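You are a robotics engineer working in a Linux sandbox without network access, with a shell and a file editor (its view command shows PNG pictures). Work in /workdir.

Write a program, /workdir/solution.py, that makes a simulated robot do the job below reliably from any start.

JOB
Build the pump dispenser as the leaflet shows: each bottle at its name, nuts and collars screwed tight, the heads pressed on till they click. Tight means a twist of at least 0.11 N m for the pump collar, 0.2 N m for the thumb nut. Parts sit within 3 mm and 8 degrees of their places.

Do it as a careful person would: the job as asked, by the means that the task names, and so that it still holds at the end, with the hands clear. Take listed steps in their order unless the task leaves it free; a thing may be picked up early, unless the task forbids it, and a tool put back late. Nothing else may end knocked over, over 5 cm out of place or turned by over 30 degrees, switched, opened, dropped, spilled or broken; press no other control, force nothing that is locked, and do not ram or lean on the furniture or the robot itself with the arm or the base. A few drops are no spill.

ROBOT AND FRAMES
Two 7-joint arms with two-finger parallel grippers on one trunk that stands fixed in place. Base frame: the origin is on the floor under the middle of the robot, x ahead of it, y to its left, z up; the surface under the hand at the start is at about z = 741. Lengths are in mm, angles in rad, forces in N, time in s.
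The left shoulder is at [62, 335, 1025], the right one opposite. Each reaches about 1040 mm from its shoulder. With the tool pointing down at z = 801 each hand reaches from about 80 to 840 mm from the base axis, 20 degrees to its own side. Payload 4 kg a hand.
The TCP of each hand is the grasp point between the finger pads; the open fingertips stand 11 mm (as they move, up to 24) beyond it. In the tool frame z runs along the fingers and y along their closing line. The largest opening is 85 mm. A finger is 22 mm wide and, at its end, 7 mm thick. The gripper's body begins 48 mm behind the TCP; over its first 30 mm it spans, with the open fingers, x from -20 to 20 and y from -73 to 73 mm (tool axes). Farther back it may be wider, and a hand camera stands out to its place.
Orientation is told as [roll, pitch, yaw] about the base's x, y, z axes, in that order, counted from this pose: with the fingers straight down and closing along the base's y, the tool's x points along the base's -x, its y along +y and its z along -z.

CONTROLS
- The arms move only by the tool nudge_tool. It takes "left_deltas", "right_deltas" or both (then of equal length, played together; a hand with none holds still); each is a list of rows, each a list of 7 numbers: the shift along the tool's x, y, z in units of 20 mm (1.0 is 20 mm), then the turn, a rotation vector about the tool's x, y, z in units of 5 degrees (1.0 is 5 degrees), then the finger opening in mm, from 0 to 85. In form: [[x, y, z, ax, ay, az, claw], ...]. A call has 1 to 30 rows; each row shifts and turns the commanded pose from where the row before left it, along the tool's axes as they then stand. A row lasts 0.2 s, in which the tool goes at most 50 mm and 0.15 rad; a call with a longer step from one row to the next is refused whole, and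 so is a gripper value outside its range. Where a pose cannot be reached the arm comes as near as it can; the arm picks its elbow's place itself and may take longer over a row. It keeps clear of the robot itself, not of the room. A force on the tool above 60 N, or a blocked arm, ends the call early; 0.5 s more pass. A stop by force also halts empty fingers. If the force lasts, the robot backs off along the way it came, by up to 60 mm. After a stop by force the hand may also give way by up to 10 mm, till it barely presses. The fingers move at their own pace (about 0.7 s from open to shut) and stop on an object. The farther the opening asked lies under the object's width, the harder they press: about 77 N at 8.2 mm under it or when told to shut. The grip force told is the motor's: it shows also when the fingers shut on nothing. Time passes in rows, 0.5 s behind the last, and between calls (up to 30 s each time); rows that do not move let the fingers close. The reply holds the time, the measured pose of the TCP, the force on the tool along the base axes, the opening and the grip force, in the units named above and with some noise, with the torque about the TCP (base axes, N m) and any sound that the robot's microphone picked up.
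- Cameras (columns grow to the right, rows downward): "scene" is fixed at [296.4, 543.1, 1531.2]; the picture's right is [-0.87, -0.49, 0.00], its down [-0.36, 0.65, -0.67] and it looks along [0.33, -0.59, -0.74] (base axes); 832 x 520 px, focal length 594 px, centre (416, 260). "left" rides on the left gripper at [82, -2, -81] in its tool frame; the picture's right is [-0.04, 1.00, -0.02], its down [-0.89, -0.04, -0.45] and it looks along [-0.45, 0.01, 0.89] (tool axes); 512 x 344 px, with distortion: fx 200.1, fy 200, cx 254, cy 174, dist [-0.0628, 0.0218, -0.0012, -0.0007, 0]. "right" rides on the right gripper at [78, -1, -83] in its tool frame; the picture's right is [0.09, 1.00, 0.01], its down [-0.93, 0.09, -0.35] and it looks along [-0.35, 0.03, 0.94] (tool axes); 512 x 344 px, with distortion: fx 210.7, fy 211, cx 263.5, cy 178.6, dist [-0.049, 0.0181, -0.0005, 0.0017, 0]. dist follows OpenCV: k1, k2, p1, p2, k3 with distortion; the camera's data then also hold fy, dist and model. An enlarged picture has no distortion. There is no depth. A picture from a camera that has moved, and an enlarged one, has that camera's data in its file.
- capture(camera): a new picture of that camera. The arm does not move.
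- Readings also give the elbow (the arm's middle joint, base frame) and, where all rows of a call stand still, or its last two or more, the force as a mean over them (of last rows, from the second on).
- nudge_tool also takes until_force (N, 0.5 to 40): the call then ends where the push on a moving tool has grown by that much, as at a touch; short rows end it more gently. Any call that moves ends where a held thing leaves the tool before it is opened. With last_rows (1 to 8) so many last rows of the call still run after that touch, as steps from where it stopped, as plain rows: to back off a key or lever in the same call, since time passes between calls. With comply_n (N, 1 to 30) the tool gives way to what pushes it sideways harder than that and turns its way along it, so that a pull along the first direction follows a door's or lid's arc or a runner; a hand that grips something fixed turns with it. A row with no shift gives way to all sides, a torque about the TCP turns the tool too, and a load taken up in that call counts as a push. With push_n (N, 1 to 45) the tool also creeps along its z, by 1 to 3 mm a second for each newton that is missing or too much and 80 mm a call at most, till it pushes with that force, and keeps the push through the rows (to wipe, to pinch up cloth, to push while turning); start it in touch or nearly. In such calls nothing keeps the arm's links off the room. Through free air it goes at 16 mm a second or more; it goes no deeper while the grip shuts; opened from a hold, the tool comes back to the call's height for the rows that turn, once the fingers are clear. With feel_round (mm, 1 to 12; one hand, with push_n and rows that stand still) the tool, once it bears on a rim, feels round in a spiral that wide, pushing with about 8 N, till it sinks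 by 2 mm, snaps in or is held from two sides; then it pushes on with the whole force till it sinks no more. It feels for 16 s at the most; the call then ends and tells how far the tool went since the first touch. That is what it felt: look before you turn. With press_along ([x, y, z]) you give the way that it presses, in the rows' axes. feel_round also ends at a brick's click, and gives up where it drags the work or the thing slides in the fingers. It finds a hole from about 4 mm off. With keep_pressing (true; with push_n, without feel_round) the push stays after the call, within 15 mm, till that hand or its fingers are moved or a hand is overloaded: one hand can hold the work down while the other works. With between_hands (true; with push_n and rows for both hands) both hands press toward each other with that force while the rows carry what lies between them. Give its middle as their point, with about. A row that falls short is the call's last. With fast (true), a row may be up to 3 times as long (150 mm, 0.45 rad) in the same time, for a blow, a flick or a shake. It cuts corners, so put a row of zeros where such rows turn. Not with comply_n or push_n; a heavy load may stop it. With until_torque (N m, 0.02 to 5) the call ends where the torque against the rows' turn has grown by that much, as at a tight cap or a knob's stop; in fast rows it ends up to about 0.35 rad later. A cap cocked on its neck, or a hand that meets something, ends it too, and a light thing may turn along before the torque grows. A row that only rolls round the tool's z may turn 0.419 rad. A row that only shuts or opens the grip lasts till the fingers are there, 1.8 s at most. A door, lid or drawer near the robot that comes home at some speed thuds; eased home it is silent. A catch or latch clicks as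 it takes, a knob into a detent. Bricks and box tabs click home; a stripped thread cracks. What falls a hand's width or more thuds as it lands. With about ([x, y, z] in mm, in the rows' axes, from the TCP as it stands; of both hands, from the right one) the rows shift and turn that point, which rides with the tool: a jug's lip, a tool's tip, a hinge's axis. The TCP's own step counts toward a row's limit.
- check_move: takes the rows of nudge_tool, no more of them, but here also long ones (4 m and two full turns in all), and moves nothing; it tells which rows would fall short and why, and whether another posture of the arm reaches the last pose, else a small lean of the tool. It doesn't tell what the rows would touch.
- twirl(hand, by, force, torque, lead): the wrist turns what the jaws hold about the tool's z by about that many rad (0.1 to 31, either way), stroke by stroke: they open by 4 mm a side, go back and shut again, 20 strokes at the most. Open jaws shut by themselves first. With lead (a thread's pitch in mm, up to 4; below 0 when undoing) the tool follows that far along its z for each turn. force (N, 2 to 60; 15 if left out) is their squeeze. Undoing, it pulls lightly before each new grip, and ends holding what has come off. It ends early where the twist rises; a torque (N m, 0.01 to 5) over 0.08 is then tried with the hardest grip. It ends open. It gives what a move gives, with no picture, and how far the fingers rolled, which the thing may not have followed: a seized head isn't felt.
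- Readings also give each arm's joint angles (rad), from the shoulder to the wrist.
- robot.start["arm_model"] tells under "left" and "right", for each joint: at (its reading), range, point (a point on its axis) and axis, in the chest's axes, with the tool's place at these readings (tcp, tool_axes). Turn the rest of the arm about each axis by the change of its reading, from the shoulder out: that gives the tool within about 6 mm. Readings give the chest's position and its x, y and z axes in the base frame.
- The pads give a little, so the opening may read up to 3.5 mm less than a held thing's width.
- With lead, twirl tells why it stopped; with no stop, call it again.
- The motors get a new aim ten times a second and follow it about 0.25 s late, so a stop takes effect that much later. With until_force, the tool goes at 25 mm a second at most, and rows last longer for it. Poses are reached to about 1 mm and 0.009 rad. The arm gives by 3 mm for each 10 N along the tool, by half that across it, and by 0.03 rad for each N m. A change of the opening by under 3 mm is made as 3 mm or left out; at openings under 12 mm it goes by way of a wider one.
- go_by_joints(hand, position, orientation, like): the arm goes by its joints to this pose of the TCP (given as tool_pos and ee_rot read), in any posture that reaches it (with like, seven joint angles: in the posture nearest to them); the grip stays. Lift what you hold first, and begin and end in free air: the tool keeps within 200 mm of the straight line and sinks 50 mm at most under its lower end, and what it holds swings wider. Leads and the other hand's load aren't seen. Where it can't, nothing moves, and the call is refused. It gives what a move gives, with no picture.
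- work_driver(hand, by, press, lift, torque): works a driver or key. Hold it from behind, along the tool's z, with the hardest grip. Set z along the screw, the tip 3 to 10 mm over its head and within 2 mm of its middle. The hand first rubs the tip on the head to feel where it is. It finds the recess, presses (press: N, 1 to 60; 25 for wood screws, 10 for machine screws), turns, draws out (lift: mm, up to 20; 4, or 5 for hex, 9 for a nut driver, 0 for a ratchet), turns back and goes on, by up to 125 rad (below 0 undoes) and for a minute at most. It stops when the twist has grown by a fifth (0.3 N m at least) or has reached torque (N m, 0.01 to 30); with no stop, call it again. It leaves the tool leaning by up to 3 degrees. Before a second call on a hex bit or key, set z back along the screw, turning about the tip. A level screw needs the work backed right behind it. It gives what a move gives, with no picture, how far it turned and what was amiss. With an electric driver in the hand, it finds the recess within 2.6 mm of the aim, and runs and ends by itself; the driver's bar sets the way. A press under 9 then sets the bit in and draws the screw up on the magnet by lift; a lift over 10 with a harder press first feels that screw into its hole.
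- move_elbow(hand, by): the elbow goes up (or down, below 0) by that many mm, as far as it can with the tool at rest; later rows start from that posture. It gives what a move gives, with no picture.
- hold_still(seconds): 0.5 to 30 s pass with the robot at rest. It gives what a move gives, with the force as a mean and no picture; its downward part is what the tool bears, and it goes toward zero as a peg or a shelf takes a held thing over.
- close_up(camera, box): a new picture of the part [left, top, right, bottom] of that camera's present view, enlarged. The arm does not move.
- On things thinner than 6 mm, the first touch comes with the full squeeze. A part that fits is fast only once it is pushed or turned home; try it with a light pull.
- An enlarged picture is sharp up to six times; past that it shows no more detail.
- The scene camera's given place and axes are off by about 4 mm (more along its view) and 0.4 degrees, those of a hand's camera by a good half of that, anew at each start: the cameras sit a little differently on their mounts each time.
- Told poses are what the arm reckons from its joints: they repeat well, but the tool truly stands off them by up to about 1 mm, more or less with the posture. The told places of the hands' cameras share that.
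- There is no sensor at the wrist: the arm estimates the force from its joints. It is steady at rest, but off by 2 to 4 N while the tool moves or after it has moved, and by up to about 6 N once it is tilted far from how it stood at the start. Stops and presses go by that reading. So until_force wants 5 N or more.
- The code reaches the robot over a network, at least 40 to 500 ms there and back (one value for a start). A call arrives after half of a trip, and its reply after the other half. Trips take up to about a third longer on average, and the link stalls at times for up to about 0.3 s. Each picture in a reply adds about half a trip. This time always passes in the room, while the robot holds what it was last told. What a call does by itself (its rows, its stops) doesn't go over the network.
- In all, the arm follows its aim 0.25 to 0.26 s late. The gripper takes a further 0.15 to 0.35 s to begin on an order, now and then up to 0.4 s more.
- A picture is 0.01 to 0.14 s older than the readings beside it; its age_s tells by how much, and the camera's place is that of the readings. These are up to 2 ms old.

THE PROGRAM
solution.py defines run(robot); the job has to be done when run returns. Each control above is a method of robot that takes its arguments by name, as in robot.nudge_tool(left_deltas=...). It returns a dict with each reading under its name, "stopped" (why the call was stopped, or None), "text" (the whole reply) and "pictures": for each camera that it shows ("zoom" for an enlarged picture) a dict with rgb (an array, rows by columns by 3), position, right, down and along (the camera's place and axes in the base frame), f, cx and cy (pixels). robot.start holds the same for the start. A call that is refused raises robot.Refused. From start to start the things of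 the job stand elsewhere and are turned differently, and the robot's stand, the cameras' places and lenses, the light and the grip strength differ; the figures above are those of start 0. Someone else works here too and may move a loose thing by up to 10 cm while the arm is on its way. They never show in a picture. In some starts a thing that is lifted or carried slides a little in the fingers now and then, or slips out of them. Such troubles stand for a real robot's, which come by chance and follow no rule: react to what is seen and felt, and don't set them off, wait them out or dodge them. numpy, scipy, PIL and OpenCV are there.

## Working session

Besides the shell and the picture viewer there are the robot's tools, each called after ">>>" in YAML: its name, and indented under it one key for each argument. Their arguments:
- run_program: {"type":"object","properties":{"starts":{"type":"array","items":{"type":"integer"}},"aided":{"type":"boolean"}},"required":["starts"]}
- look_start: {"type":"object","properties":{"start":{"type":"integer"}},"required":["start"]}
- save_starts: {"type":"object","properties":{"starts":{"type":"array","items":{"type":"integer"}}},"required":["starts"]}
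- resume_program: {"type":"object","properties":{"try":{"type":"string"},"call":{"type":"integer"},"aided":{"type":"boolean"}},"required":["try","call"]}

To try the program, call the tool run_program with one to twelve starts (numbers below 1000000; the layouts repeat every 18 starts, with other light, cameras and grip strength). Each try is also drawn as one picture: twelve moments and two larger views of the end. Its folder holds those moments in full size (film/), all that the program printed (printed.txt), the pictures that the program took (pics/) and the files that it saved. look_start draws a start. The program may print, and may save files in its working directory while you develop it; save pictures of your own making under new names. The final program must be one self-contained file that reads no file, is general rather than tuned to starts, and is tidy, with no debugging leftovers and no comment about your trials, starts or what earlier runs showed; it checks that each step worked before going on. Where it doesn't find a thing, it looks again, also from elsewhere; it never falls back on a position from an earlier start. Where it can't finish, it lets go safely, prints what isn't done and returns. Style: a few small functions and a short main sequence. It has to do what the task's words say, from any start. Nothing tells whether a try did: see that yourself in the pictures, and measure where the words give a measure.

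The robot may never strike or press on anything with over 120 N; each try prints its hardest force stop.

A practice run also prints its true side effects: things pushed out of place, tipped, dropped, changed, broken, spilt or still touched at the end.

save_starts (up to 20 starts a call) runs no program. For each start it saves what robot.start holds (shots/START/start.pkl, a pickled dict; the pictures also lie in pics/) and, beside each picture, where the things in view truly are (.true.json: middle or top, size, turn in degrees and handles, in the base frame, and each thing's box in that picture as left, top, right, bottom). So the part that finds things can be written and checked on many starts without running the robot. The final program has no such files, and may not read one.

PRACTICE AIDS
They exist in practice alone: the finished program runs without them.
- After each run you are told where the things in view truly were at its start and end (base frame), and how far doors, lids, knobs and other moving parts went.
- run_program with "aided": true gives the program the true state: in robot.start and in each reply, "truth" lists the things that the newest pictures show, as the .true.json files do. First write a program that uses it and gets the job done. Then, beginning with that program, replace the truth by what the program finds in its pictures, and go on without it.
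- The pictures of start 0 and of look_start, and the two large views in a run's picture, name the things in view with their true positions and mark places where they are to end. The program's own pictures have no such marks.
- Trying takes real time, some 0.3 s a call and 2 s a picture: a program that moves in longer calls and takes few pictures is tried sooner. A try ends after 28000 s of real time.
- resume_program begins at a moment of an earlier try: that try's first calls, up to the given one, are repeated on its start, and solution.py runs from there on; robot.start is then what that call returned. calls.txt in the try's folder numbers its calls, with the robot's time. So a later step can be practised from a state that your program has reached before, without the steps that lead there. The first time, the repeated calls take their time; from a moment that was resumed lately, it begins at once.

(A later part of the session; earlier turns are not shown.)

```bash
cd /workdir && wc -l src/*.py && cat src/f_arm.py src/g_plan.py
```

```text
   71 src/a_geometry.py
  263 src/b_shapes.py
  118 src/c_views.py
   80 src/d_fit.py
  205 src/e_find.py
  175 src/f_arm.py
  254 src/g_plan.py
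  213 src/h_look.py
  300 src/i_steps.py
 1679 total
# ---------------------------------------------------------------- the arms

UPPER_ARM, FOREARM, WRIST, REACH = 420.8, 314.3, 309.5, 729


def glide(start, goal, step, winding=0):
    """The poses, one for each row, on the straight way to a goal, with `winding` more turns about the tool's z."""
    change = inverse(start) @ goal
    swing = np.cross((0, 0, 1), change[:3, 2])
    swing = unit(swing) * np.arctan2(length(swing), change[2, 2])
    twist = turn_of(frame(turn=-swing) @ change)[2] + 2 * np.pi * winding
    rows = int(np.ceil(max(1, length(change[:3, 3]) / step, np.hypot(length(swing), twist) / 0.14)))
    return [start @ frame(change[:3, 3] * t, swing * t) @ frame(turn=(0, 0, twist * t))
            for t in np.arange(1, rows + 1) / rows]


class Arm:
    """One arm with its gripper and camera. `load` is the thing that it holds, posed in the tool frame."""

    def __init__(self, robot, side):
        self.robot, self.side, self.sign = robot, side, 1 if side == "left" else -1
        self.shoulder = np.array([60, 330 * self.sign, 1025])
        self.home = hand_pose((400, 480 * self.sign, 1030), 0)
        self.claw, self.load, self.clicked, self.mount_error, self.surveys = 85, None, False, np.eye(4), 0
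        self.read(robot.start)
        self.lens = robot.start["pictures"][side]
        self.mount = inverse(self.pose) @ View(self.lens, self).told

    def read(self, reply):
        self.pose = frame(reply[self.side + "_tool_pos"],
                          Rotation.from_euler("xyz", reply[self.side + "_ee_rot"]).as_rotvec()) @ np.diag([-1, 1, -1, 1])
        self.width, self.push = reply[self.side + "_gripper_width"], reply[self.side + "_force"][2]
        self.clicked = "snap" in reply["text"] or self.clicked
        self.twist, self.roll = reply[self.side + "_moment"][2], self.sign * reply[self.side + "_joint angles"][6]
        return reply

    @property
    def held(self):
        return self.load.posed(self.pose @ self.load.pose)

    @property
    def grips(self):
        return self.load is not None and -4.5 < self.width - width_of(self.load) < 3

    def above(self, pose):
        return self.pose[2, 3] - pose[2, 3]

    def posture(self, poses):
        """For tool poses, with the elbow up: the wrist's distance from the shoulder, its bend and its roll."""
        wrist = poses[..., :3, 3] - WRIST * poses[..., :3, 2] - self.shoulder
        reach, way = length(wrist), unit(wrist)
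        angle = np.arccos(np.clip((FOREARM ** 2 + reach ** 2 - UPPER_ARM ** 2) / (2 * FOREARM * reach), -1, 1))[..., None]
        forearm = way * np.cos(angle) - unit((0, 0, 1) - way * way[..., 2:]) * np.sin(angle)
        x, y, z = np.einsum("...i,...ij->j...", forearm, poses[..., :3, :3])
        return reach, np.arccos(np.clip(z, -1, 1)), -np.arctan2(y, x)

    def strain(self, poses):
        """How awkward tool poses are: 0 if easy, infinite if out of reach."""
        reach, bend, roll = self.posture(poses)
        strain = (np.maximum(reach - 690, 0) / 40) ** 2 + (roll / 2.5) ** 2 + (np.maximum(0.6 - bend, 0) / 0.3) ** 2
        return np.where((reach > REACH) | (reach < 280) | (bend > 1.97), np.inf, strain)

    def within_reach(self, pose):
        """The pose, drawn in on its level as far as is needed to reach it."""
        inward = unit((self.shoulder - pose[:3, 3]) * (1, 1, 0))
        tries = np.repeat([pose], 50, 0)
        tries[:, :3, 3] += np.outer(np.arange(50) * 5, inward)
        return tries[np.isfinite(self.strain(tries)).argmax()]

    def winding(self, goal):
        """The whole turns to add on the way to a goal so that the wrist keeps off its stops."""
        rolls = np.unwrap([self.roll, *self.posture(np.array([self.pose] + glide(self.pose, goal, 40)))[2]])
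        return -int(np.sign(rolls[-1])) if abs(rolls[-1]) > max(np.pi, abs(rolls[1]) + 0.2) else 0

    def play(self, poses, wait=0, **stops):
        """Goes through the poses and rests for `wait` rows. Gives the last reply."""
        steps = [inverse(a) @ b for a, b in zip([self.pose] + poses, poses)] + [np.eye(4)] * wait
        rows = [np.r_[step[:3, 3] / 20, np.degrees(turn_of(step)) / 5, self.claw].tolist() for step in steps]
        for first in range(0, len(rows), 30):
            reply = self.read(self.robot.nudge_tool(**{self.side + "_deltas": rows[first:first + 30]}, **stops))
            if self.load and not self.grips:
                raise Trouble(f"the {self.load.kind} is no longer held")
            if reply["stopped"]:
                if not stops:
                    raise Trouble(reply["stopped"])
                break
        return reply

    def move(self, goal, step=20, wait=0, **stops):
        return self.play(glide(self.pose, goal, step, self.winding(goal)), wait, **stops)

    def nudge(self, down=0.0, turn=0.0):
        """Shifts and turns the arm's aim, also where the tool cannot follow."""
        return self.move(raised(self.pose, -down) @ frame(turn=(0, 0, turn)), 4, wait=1)

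    def settle(self, goal):
        """Takes up what the joints' friction has left of the way to a goal."""
        for _ in range(2):
            if length(goal[:3, 3] - self.pose[:3, 3]) > 0.5 or length(turn_of(inverse(goal) @ self.pose)) > 0.006:
                self.move(goal, 10, wait=2)
        if length(goal[:3, 3] - self.pose[:3, 3]) > 4:
            raise Trouble(f"the {self.side} hand does not get to where it should")

    def unfold(self):
        """Takes the hand home and brings the arm into the posture that `posture` reckons with."""
        self.move(self.home, 35)
        self.read(self.robot.go_by_joints(hand=self.side, position=self.home[:3, 3].tolist(),
                                          orientation=[0, 0, np.pi], like=[0, 0.3, 0, 1.7, 0, 1.25, 0]))

    def feel_to(self, goal, force=6):
        """Goes gently towards a goal. Tells whether it touched something."""
        self.clicked = False
        return bool(self.move(goal, 4, until_force=force)["stopped"])

    def feel_round(self):
        """Feels round on a rim for the hole, and goes down into it."""
        self.play([], wait=2, push_n=10, feel_round=5, press_along=(-self.pose[2, :3]).tolist())

    def bear_down(self, force):
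        """Presses harder step by step, up to a force or a click."""
        for _ in range(10):
            if self.push < force and not self.clicked:
                self.nudge(down=4)

    def press_home(self):
        """Presses the load down ever harder, turning it to and fro so that it does not jam. Tells whether it clicked."""
        for force in (14, 22, 30, 38):
            self.bear_down(force)
            if not self.clicked:
                at = self.held.at
                self.play([upright(at, turn) @ shifted(self.pose, -at) for turn in (0.05, 0.05, 0, -0.05, -0.05, 0) * 3], 1)
        self.ease_off()
        return self.clicked

    def ease_off(self):
        for _ in range(15):
            if self.push > 8:
                self.nudge(down=-max(self.push / 4, 3))

    def open(self, opening):
        self.claw, self.load = opening, None
        self.play([], wait=1)

    def shut(self):
        self.claw = 0
        self.play([], wait=1)

    def twirl(self, **how):
        reply = self.read(self.robot.twirl(hand=self.side, **how))
        self.claw = min(self.width, 85)
        return reply

    def look(self, spot=None, field=None, at_load=False):
        """The whole view of the camera, or an enlarged one that is `field` mm high round a spot."""
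        if spot is None:
            picture = self.robot.capture(camera=self.side)["pictures"][self.side]
        else:
            picture = self.robot.close_up(camera=self.side, box=self.box_round(spot, field))["pictures"]["zoom"]
        view = View(picture, self)
        for low, high in hand_boxes(min(self.width, 85))[:5]:
            margin = np.sign(high - low) * 2.5
            view.hide(apply(self.pose, list(itertools.product(*zip(low - margin * (1, 0.4, 1), high + margin)))))
        if self.load and not at_load:
            view.hide_thing(self.held)
        return view

    def box_round(self, spot, field):
        local = apply(inverse(self.pose @ self.mount), spot)
        flat, size = local[:2] / local[2], np.array(np.shape(self.lens["rgb"])[1::-1])
        flat *= 1 + self.lens["dist"][0] * (flat @ flat) + self.lens["dist"][1] * (flat @ flat) ** 2
        half = size / 2 * np.clip(field * self.lens["f"] / local[2] / size[1], 1 / 6, 0.8)
        middle = np.clip(flat * self.lens["f"] + (self.lens["cx"], self.lens["cy"]), half, size - half)
        return [int(value) for value in np.r_[middle - half, middle + half]]


# ---------------------------------------------------------------- planning

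SPARE = 16  # how much wider than a part the fingers open
Plan = namedtuple("Plan", "arm grip goal")


class Bench:
    """What is known of the room: the arms, the table, the things by name, and the seats of the fitted ones."""

    def __init__(self, robot):
        self.robot, self.arms = robot, [Arm(robot, side) for side in ("left", "right")]
        self.things, self.seats, self.missing, self.failed = {}, {}, set(), []
        self.table, self.scale, self.bar_rest, self.in_hand = 760.0, 1.0, None, None

    def others(self, *names):
        return [thing for name, thing in self.things.items() if name not in (*names, *self.missing, self.in_hand)]

    @property
    def anchor(self):
        """The name of what shows best where the stand is."""
        return "bar 1" if "bar 1" in self.seats else "stand"

    def seat(self, kind, place, above=0.0):
        return self.things["stand"].pose @ frame(np.multiply((place, 0, PARTS[kind].seat + above), self.scale))

    def goals(self, kind, place):
        return [self.seat(kind, place, PARTS[kind].stroke) @ upright((0, 0, 0), yaw)
                for yaw in np.radians(PARTS[kind].turns)]

    def found(self, name, thing):
        self.things[name] = thing
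        self.missing.discard(name)

    def fitted(self, name, thing):
        self.things[name], self.seats[name] = thing, inverse(self.things["stand"].pose) @ thing.pose

    def move_stand(self, pose):
        pose = upright((*pose[:2, 3], self.table), heading(pose[:, 0]))
        for name, seat in [("stand", np.eye(4)), *self.seats.items()]:
            self.things[name] = self.things[name].posed(pose @ seat)

    def gaps(self, poses, points, others, floor=0.0):
        """For each tool pose, how far the points that ride with the tool keep from the things and the table."""
        points = points @ np.transpose(poses, (0, 2, 1))[:, :3, :3] + np.array(poses)[:, None, :3, 3]
        return np.min([points[..., 2].min(1) - self.table - floor] + [thing.gap(points) for thing in others], 0)


def cheapest(options, costs, extra):
    """The option whose cost and extra cost are least together, or None."""
    best, least = None, np.inf
    for number in np.argsort(costs):
        if costs[number] >= least - 0.2:
            break
        cost = costs[number] + extra(options[number])
        if cost < least:
            best, least = options[number], cost
    return best


def crowding(bench, pose, opening, others):
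    """How tight it is for the hand to come down to a pose: 0 with room to spare, infinite if it would touch."""
    gap = bench.gaps([raised(pose, z) for z in (0, 15, 40)], hand_points(opening), others).min()
    if gap < 0.4 or bench.gaps([raised(pose, z) for z in range(55, 140, 15)], hand_points(opening), others).min() < 4:
        return np.inf
    repeats = sum(length(apply(inverse(pose) @ tried, (40, 0, 0)) - (40, 0, 0)) < 25 for tried in bench.failed)
    return (max(7 - gap, 0) / 4) ** 2 + 1.5 * repeats


def easiest(bench, choices, opening, others):
    """Of some pairs of an arm and a pose, the best to work in."""
    choice = cheapest(choices, [arm.strain(pose) for arm, pose in choices],
                      lambda choice: crowding(bench, choice[1], opening, others))
    if choice is None:
        raise Trouble("no hand can get there")
    return choice


def direct_plan(bench, thing, goals, others):
    """The best arm, grip and goal to take a thing to one of the goals in one go, or None."""
    (grips, shallow), opening = all_grips(thing.kind, thing.scale), width_of(thing) + SPARE
    poses = np.array([thing.pose, *goals])[:, None] @ grips
    tilts = np.arccos(np.clip(-poses[..., 2, 2], -1, 1))
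    lowest = np.einsum("...i,bci->...bci", poses[..., 2, :3], hand_boxes(opening)).min(-2).sum(-1).min(-1)
    awkward = (tilts / 0.6) ** 2 + (np.maximum(tilts - 0.9, 0) / 0.12) ** 2
    awkward[(lowest + poses[..., 2, 3] < bench.table) | (tilts > 1.2)] = np.inf
    lifted = raised(poses, PARTS[thing.kind].entry + 15)
    strains = np.array([(arm.strain(poses) + arm.strain(lifted) + awkward) / 2 for arm in bench.arms])
    costs = strains[:, :1] + strains[:, 1:] + shallow / 2
    options = np.argwhere(np.isfinite(costs))
    tight = lru_cache(None)(lambda where, grip: crowding(bench, poses[where, grip], opening, others))

    def extra(option):
        at_start = tight(0, option[2])
        return at_start if np.isinf(at_start) else at_start + tight(option[1] + 1, option[2])

    best = cheapest(options, costs[tuple(options.T)], extra)
    return None if best is None else Plan(bench.arms[best[0]], grips[best[2]], goals[best[1]])


def free_spot(bench, others):
    """A clear spot on the table, within easy reach of both arms."""
    spots = np.mgrid[420:620:10, -260:260:10, 0:1].reshape(3, -1).T + (0, 0, bench.table)
    room = np.min([thing.gap(spots[:, None] + (0, 0, 5), 90) for thing in others], 0)
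    room = np.minimum(room, length(spots - bench.bar_rest) - 80)
    return spots[(room - 0.2 * length(spots[:, :2] - (520, 0))).argmax()]


def plan_for(bench, name, goals):
    """How to take a thing to one of the goals or, if no grip allows that, to a better rest on the table first."""
    thing, others = bench.things[name], bench.others(name)
    plan = (thing.stands or thing.kind == "pump") and direct_plan(bench, thing, goals, others)
    if plan:
        return plan, True
    spot = free_spot(bench, others)
    for rest, spread in itertools.product(PARTS[thing.kind].rests, (1, 3)):
        handy = np.pi if rest[0] else heading(goals[0][:, 0])
        stops = [at_rest(thing, rest, spot, handy + 0.5 * step).pose for step in range(-spread, spread + 1)]
        plan = direct_plan(bench, thing, stops, others)
        if plan:
            return plan, False
    return None, False


def raking(bench, name):
    """The arm, its pose with shut fingertips on a thing, and the way along which to drag that into the open."""
    thing, others = bench.things[name], bench.others(name)
    pieces = [thing.point([outline(solid, 3.0)[0] + (0, 0, z) for z in (0, solid.high - solid.low)]).reshape(-1, 3)
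              for solid in SHAPES[thing.kind].solids]
    poses = [hand_pose((*piece.mean(0)[:2], piece[:, 2].max()), yaw, tilt) @ frame((9 * np.sign(tilt), 0, -fingertip(0)))
             for piece in pieces for yaw in np.radians(ANY) for tilt in np.arange(-3, 4) * 0.25]
    holds = [(arm, pose, arm.strain(pose) - 3 * -pose[2, 2] + length(pose[:2, 3] - thing.middle[:2]) / 50)
             for arm in bench.arms for pose in poses if np.isfinite(arm.strain(raised(pose, 30)))]
    holds = [(arm, pose, cost + crowding(bench, pose, 0, others)) for arm, pose, cost in holds]
    ways = [apply(upright((0, 0, 0), yaw), (far, 0, 0)) for yaw in np.radians(ANY) for far in (50, 100)]
    gaps = np.array([[min(other.gap(thing.surface + way * t, 50) for other in others) for t in np.linspace(0, 1, 8)]
                     for way in ways])
    tolls = [way[0] / 40 - gap[-1] / 20 + max(min(gap[0], 0) - gap.min(), 0) for way, gap in zip(ways, gaps)]

    def blocked(option):
        arm, pose, way = option
        poses = np.array(glide(pose, shifted(pose, way), 12))
        return 0 if np.isfinite(arm.strain(poses)).all() and bench.gaps(poses, hand_points(0), others).min() > 1 else np.inf

    best = cheapest([(arm, pose, way) for arm, pose, _ in holds for way in ways],
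                    [cost + toll for _, _, cost in holds for toll in tolls], blocked)
    if best is None:
        raise Trouble(f"no hand can get at the {name}")
    return best


def carried_points(arm):
    points = hand_points(round(min(max(arm.width, arm.claw), 85)))
    return np.vstack([points, arm.load.surface]) if arm.load else points


def route(bench, arm, goal):
    """A short way to the goal on which the hand and its load keep well clear of everything."""
    points, others, winding = carried_points(arm), bench.others(), arm.winding(goal)
    ends = np.array([arm.pose, goal])
    end_gaps = bench.gaps(ends, points, others, 12)

    def corner(pose, rise, back):
        return arm.within_reach(shifted(pose, (-back, 0, ends[:, 2, 3].max() + rise - pose[2, 3])))

    def way(corners, step):
        legs = zip([arm.pose] + corners, corners + [goal], [0, winding, 0] if corners else [winding])
        return [pose for start, end, turns in legs for pose in glide(start, end, step, turns) + [end]]

    def risk(corners):
        poses = np.array(way(corners, 12))
        wanted = np.minimum((end_gaps + 0.15 * length(poses[:, None, :3, 3] - ends[:, :3, 3])).min(1) - 1, 22)
        gaps = bench.gaps(poses, points, others, 12)
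        return (np.maximum(wanted - gaps, 0) ** 2).sum() / 200 if gaps.min() > min(3, end_gaps.min() - 1) else np.inf

    options = [[]] + [[corner(arm.pose, rise, first), corner(goal, rise, second)]
                      for rise in (0, 25, 50, 85, 120, 160, 210) for first in (0, 90) for second in (0, 90)]
    lengths = [length(np.diff([pose[:3, 3] for pose in [arm.pose, *corners, goal]], axis=0)).sum() for corners in options]
    corners = cheapest(options, np.divide(lengths, 300), risk)
    if corners is None:
        raise Trouble("there is no clear way for the hand")
    return way(corners, 35)


def go(bench, arm, goal, wait=0):
    """Takes a hand to a pose. The other one gets out of the way first, unless it steadies the stand."""
    for other in bench.arms:
        if other is not arm and "hand" not in bench.things and length((other.pose - other.home)[:3, 3]) > 20:
            other.play(route(bench, other, other.home))
    arm.play(route(bench, arm, goal), wait)


def stepped_back(pose, by=32):
    """The pose, shifted on its level so that the camera sees what was under the fingers."""
    return shifted(pose, -by * unit(pose[:3, 0] * (1, 1, 0)))


def lookout(bench, arm, pose, rise):
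    """A clear pose at least `rise` above the given one, from which the camera looks past the fingers at that."""
    poses = [arm.within_reach(stepped_back(raised(pose, rise + more))) for more in range(0, 160, 10)]
    return poses[np.minimum(bench.gaps(poses, carried_points(arm), bench.others()), 10).argmax()]


def turning_poses(thing):
    """The poses of an upright hand that can turn a fitted part."""
    grips, shallow = all_grips(thing.kind, thing.scale)
    return thing.pose @ grips[(shallow == 2) & (grips[:, 2, 2] < -0.999)]


def steadying_pose(bench, arm, work):
    """Shut fingertips on the stand's corner on the arm's side, leaning away from a hand that turns above `work`."""
    corner, tip = bench.things["stand"].point((-124 * arm.sign, -27, 14)), fingertip(0)
    poses = [hand_pose(corner, yaw, tilt) @ frame(turn=(0, 0, spin))
             for yaw in np.radians(ANY) for tilt in (0.6, 0.75, 0.9, 1.05) for spin in np.radians(ANY[::2])]
    poses = np.array([shifted(pose, corner - tips[tips[:, 2] < tips[:, 2].min() + 1].mean(0)) for pose in poses
                      for tips in [apply(pose, list(itertools.product((-11, 11), (-7, 7), [tip])))]])
    wrists = arm.sign * (poses[:, 1, 3] - WRIST * poses[:, 1, 2] - work.at[1])
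    room = Thing("twirl", upright(work.at), 1.0).gap(np.array([apply(pose, hand_points(0)[::4]) for pose in poses]), 70)

    def tightness(pose):
        gap = bench.gaps([raised(pose, 12) @ frame((0, 0, -back)) for back in (0, 30, 60)], hand_points(0),
                         bench.others(), 14).min()
        gap = min(gap, bench.gaps([pose], hand_points(0), bench.others("stand"))[0])
        return (max(11 - gap, 0) / 4) ** 2 if gap > 2 else np.inf

    pose = cheapest(poses, arm.strain(poses) + ((70 - room) / 20) ** 2 + np.maximum(250 - wrists, 0) / 80, tightness)
    if pose is None:
        raise Trouble("there is no room to steady the stand")
    return pose


def overreach(bench, poses):
    """For poses of the stand, by how much its threads lie beyond an upright hand's reach. Each arm has its end."""
    wrists = [(x * bench.scale, 0, z * bench.scale + WRIST) for places, z in ((POSTS, 175), (POCKETS, 192)) for x in places]
    left, right = (length(np.array([apply(pose, wrists) for pose in poses]) - arm.shoulder) for arm in bench.arms)
    return np.c_[left[:, (0, 2)], right[:, (1, 4)], np.minimum(left, right)].max(1) - REACH


def better_stand_pose(bench):
    """The least move that brings the stand within reach without pushing other things."""
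    stand, loose = bench.things["stand"], bench.others("stand", "leaflet", *bench.seats)
    moves = np.array(list(itertools.product(range(-160, 1, 4), range(-48, 49, 8), range(-24, 25, 3))))
    poses = [upright(stand.at + (x, y, 0), stand.yaw + np.radians(yaw)) for x, y, yaw in moves]
    costs = length(moves * (1, 1, 1.5)) / 10 + np.where(overreach(bench, poses) > -10, np.inf, 0)
    points = np.vstack([thing.surface for thing in loose] + [(0, 0, 0)])

    def pushing(pose):
        return max(12 - min(stand.posed(step).gap(points) for step in glide(stand.pose, pose, 15)), 0) / 3

    pose = cheapest(poses, costs, pushing)
    if pose is None:
        raise Trouble("the stand is too far away")
    return pose
```

```bash
cd /workdir && cat src/i_steps.py
```

```text
# ---------------------------------------------------------------- handling

def reach_for(bench, arm, name, grip, opening):
    """Looks at a thing from close by, then lowers the open fingers round it."""
    arm.claw = opening
    go(bench, arm, lookout(bench, arm, bench.things[name].pose @ grip, 45), wait=4)
    pose = inspect(bench, arm, name).pose @ grip
    bench.failed.append(pose)
    go(bench, arm, raised(pose, 30))
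    arm.feel_to(pose, 10)
    if arm.above(pose) > 3:
        raise Trouble(f"the fingers met something on their way to the {name}")
    arm.settle(pose)
    bench.failed.pop()


def lift(bench, arm, height):
    """Lifts the load. If it sticks fast, it is left where it is; a head that does is half on, and is pressed home."""
    start = arm.pose
    arm.move(raised(start, 14), 7)
    if arm.push < -8:
        arm.clicked = False
        arm.move(start, 5)
        if arm.load.kind == "head" and arm.press_home():
            bench.fitted(bench.in_hand, arm.held)
        else:
            bench.missing.add(bench.in_hand)
        let_go(bench, arm)
        raise Trouble("the part sticks fast")
    arm.move(raised(start, height), 10)


def pick_up(bench, name, plan):
    arm = plan.arm
    reach_for(bench, arm, name, plan.grip, width_of(bench.things[name]) + SPARE)
    thing = bench.things[name]
    load = thing.posed(inverse(arm.pose) @ thing.pose)
    arm.shut()
    arm.load, bench.in_hand = load, name
    arm.play([], wait=1)
    lift(bench, arm, 15 + (PARTS[thing.kind].entry * thing.scale if thing.stands else 10))


def let_go(bench, arm):
    bench.in_hand = None
    arm.open(width_of(arm.load) + SPARE)
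    arm.move(arm.within_reach(raised(arm.pose, 35)), 10)


def set_down(bench, arm, goal):
    over = raised(goal, PARTS[arm.load.kind].entry * bench.scale + 15)
    go(bench, arm, over @ inverse(arm.load.pose), wait=3)
    check_hold(arm)
    arm.settle(over @ inverse(arm.load.pose))
    arm.feel_to(raised(goal @ inverse(arm.load.pose), -3))
    bench.things[bench.in_hand] = arm.load.posed(goal)
    let_go(bench, arm)


def rake_out(bench, name):
    """Drags a thing into the open under the shut fingertips."""
    arm, pose, way = raking(bench, name)
    arm.claw = 0
    go(bench, arm, raised(pose, 30))
    bench.missing.add(name)
    bench.failed.append(pose)
    arm.feel_to(raised(pose, -10), 6)
    arm.move(shifted(arm.pose, way), 5)


def fetch(bench, name, goals):
    """Picks a thing up so that it can be taken to one of the goals. Gives the plan for that."""
    for _ in range(5):
        plan, direct = plan_for(bench, name, goals)
        if not plan:
            rake_out(bench, name)
            raise Trouble(f"the {name} lay where no hand could take it")
        pick_up(bench, name, plan)
        if direct:
            return plan
        set_down(bench, plan.arm, plan.goal)
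    raise Trouble(f"the {name} cannot be turned the right way")


def put_back(bench):
    for arm in bench.arms:
        if arm.load:
            set_down(bench, arm, bench.things[bench.in_hand].pose)


def draw_stand_near(bench):
    """Slides the stand, by a wall between its pockets, to where an upright hand reaches all its threads."""
    put_back(bench)
    search(bench, set(bench.things))
    if overreach(bench, [bench.things["stand"].pose])[0] < 0:
        return
    stand, goal = bench.things["stand"], better_stand_pose(bench)
    swept = [stand.posed(pose) for pose in glide(stand.pose, goal, 10)]
    for name, kind, _ in STEPS:
        thing = bench.things[name]
        if kind not in ("bar", "pump") and min(step.gap(thing.surface) for step in swept) < 10:
            spot = free_spot(bench, bench.others(name) + swept)
            plan = fetch(bench, name, [upright(spot, yaw) for yaw in np.radians(ANY[::2])])
            set_down(bench, plan.arm, plan.goal)
    grips = [hand_pose(np.multiply((x, 0, 22), stand.scale), way * np.pi / 2, way * tilt) @ frame((0, 0, -fingertip(13)))
             for x in (-30, 30) for way in (1, -1) for tilt in (0.45, 0.55)]
    arm, pose = easiest(bench, [(arm, stand.pose @ grip) for arm in bench.arms for grip in grips], 28,
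                        bench.others("stand"))
    grip = inverse(stand.pose) @ pose
    reach_for(bench, arm, "stand", grip, 28)
    arm.shut()
    arm.move(goal @ grip, 5, wait=2)
    arm.settle(goal @ grip)
    bench.move_stand(arm.pose @ inverse(grip))
    arm.open(28)
    arm.move(raised(arm.pose, 30), 10)
    go(bench, arm, lookout(bench, arm, goal @ grip, 100), wait=4)
    if overreach(bench, [inspect(bench, arm, "stand").pose])[0] > 0:
        raise Trouble("the stand is still too far away")


def insert(bench, arm, name, place, feel_round):
    """Lowers the held part into its place, aiming by the camera. A head is pressed home. Tells whether it got there."""
    kind, part = arm.load.kind, PARTS[arm.load.kind]
    pose = easiest(bench, [(arm, goal @ inverse(arm.load.pose)) for goal in bench.goals(kind, place)],
                   width_of(arm.load) + SPARE, bench.others())[1]
    seat, entry = inverse(bench.things["stand"].pose) @ pose @ arm.load.pose, part.entry * bench.scale
    over = shifted(raised(pose, entry + 12), -100 * (kind == "bar") * bench.things["stand"].pose[:3, 1])
    go(bench, arm, over if kind == "bottle" else arm.within_reach(stepped_back(over)), wait=4)
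    check_hold(arm)
    inspect(bench, arm, bench.anchor)
    if part.base:
        glance(bench, arm, name.replace(kind, part.base))
    pose = bench.things["stand"].pose @ seat @ inverse(arm.load.pose)
    arm.move(raised(pose, entry + 7), 10, wait=2)
    arm.settle(raised(pose, entry + 7))
    arm.feel_to(raised(pose, -5), 8)
    if arm.above(pose) > 3.5:
        arm.bear_down(8)
    if feel_round and (arm.above(pose) > 3.5 or kind == "head" and not arm.clicked):
        arm.feel_round()
    there = arm.clicked or -9 < arm.above(pose) < 3.5 and (kind != "head" or arm.press_home())
    arm.ease_off()
    if there:
        bench.move_stand(shifted(bench.things["stand"].pose, (arm.pose - pose)[:3, 3]))
        seat = raised(seat, -part.stroke * bench.scale * (kind == "head"))
        bench.fitted(name, arm.load.posed(bench.things["stand"].pose @ seat))
        let_go(bench, arm)
    else:
        lift(bench, arm, entry + 14)
    return there


def steady_stand(bench, arm, work):
    """Presses the shut fingers onto a corner of the stand, which would otherwise turn along with a thread."""
    pose = steadying_pose(bench, arm, work)
    arm.claw = 0
    go(bench, arm, raised(pose, 12) @ frame((0, 0, -60)))
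    arm.move(raised(pose, 12), 15)
    bench.things["hand"] = Thing("hand", pose, 1.0)
    if not arm.feel_to(raised(pose, -30), 10) or abs(arm.pose[2, 3] - pose[2, 3]) > 8:
        raise Trouble("the hand found no hold on the stand")
    arm.bear_down(20)


def release_stand(bench):
    hand = bench.things.pop("hand", None)
    if hand:
        arm = min(bench.arms, key=lambda arm: length(arm.pose[:3, 3] - hand.at))
        arm.ease_off()
        arm.move(raised(arm.pose, 15), 8)
        arm.move(arm.pose @ frame((0, 0, -60)), 15)


def tighten(arm):
    """Grips a thread and turns it on by small steps. Tells whether its twist rose beyond doubt."""
    opening, excess = arm.claw, 0.0
    arm.shut()
    for _ in range(30):
        if excess < 0.5:
            arm.nudge(turn=np.radians(1.5 if excess else 3))
            excess = max(excess + arm.twist - TIGHT, 0.0)
    arm.open(opening)
    return excess >= 0.5


def close_in(bench, name, place):
    """Lowers one hand round a fitted part while the other steadies the stand. Gives that arm and its grip."""
    thing = bench.things[name]
    poses, opening = turning_poses(thing), width_of(thing) + SPARE
    arm, helper = sorted(bench.arms, key=lambda arm: arm.strain(poses).min() + 9 * (arm.sign * place > 0))
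    grip = inverse(thing.pose) @ easiest(bench, [(arm, pose) for pose in poses], opening, bench.others(name))[1]
    steady_stand(bench, helper, thing)
    reach_for(bench, arm, name, grip, opening)
    return arm, grip


def step_back(bench, arm, name, grip):
    """Takes both hands off the stand and looks at a fitted part."""
    arm.move(arm.within_reach(raised(arm.pose, 35)), 10)
    go(bench, arm, lookout(bench, arm, bench.things[name].pose @ grip, 50))
    release_stand(bench)
    inspect(bench, arm, bench.anchor)
    return inspect(bench, arm, name)


def screw_down(bench, name, place):
    """Spins a nut or collar down its thread and tightens it."""
    thing, part = bench.things[name], PARTS[bench.things[name].kind]
    lead, seat = PITCHES[thing.kind] * bench.scale, part.seat * bench.scale
    arm, grip = close_in(bench, name, place)
    for _ in range(7):
        reply = arm.twirl(by=31, force=15, torque=0.08, lead=lead)
        sunk = min(reply["fingers rolled"] / (2 * np.pi) * lead, bench.seats[name][2, 3] - seat)
        bench.fitted(name, thing.posed(raised(bench.things[name].pose, -sunk)))
        arm.move(bench.things[name].pose @ grip, wait=1)
        if reply["stopped"] and tighten(arm):
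            break
    else:
        raise Trouble(f"the {name} does not get tight")
    if step_back(bench, arm, name, grip).at[2] > bench.table + seat + 0.5 * part.stroke:
        raise Trouble(f"the {name} is tight before it is down")


def is_askew(bench, head):
    return abs(wrapped(head.yaw - bench.things["stand"].yaw)) > np.radians(5)


def aim_nozzle(bench, name, place):
    """Turns a fitted head till its nozzle points to the front of the stand."""
    arm, grip = close_in(bench, name, place)
    opening = arm.claw
    arm.shut()
    arm.settle(bench.seat("head", place) @ grip)
    arm.open(opening)
    if is_askew(bench, step_back(bench, arm, name, grip)):
        raise Trouble(f"the {name} still points aside")


def fit_part(bench, name, kind, place):
    search(bench, {name, "stand", *bench.seats})
    if name not in bench.seats:
        put_back(bench)
        plan = fetch(bench, name, bench.goals(kind, place))
        tries = (True,) if kind == "head" else (False, True, True)
        if not any(insert(bench, plan.arm, name, place, feel_round) for feel_round in tries):
            bench.failed.append(plan.goal @ plan.grip)
            put_back(bench)
            bench.missing.add(name)
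            raise Trouble(f"the {name} does not go into its place")
        if kind not in PITCHES:
            go(bench, plan.arm, lookout(bench, plan.arm, plan.arm.pose, 10), wait=4)
            inspect(bench, plan.arm, name)
    if kind in PITCHES:
        screw_down(bench, name, place)
    elif kind == "head" and is_askew(bench, bench.things[name]):
        aim_nozzle(bench, name, place)


def withdraw(bench):
    """Lifts the hands clear of the work. One that grips a fitted part, or has lost its load, opens first."""
    release_stand(bench)
    for arm in bench.arms:
        if not arm.load and arm.width > arm.claw + 5:
            arm.open(min(arm.width + SPARE, 85))
        if arm.load and not arm.grips:
            bench.missing.add(bench.in_hand)
            let_go(bench, arm)
        elif arm.pose[2, 3] < bench.table + 220:
            arm.move(arm.within_reach(raised(arm.pose, 40 + (PARTS[arm.load.kind].entry if arm.load else 0))), 10)


def persist(bench, step, *details):
    """Does a step, starting it anew after each trouble. Tells whether it got done."""
    for attempt in range(7):
        try:
            if attempt:
                withdraw(bench)
            step(bench, *details)
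            return True
        except (Trouble, bench.robot.Refused) as trouble:
            print(f"Trouble: {trouble}")
    return False


def park(bench):
    withdraw(bench)
    put_back(bench)
    for arm in bench.arms:
        arm.play(route(bench, arm, arm.home))


def run(robot):
    bench = Bench(robot)
    to_do = list(STEPS)
    if persist(bench, take_stock) and persist(bench, draw_stand_near):
        while to_do and persist(bench, fit_part, *to_do[0]):
            to_do.pop(0)
    persist(bench, park)
    print("Not done: " + ", ".join(name for name, _, _ in to_do) if to_do else "The dispenser is built.")
```

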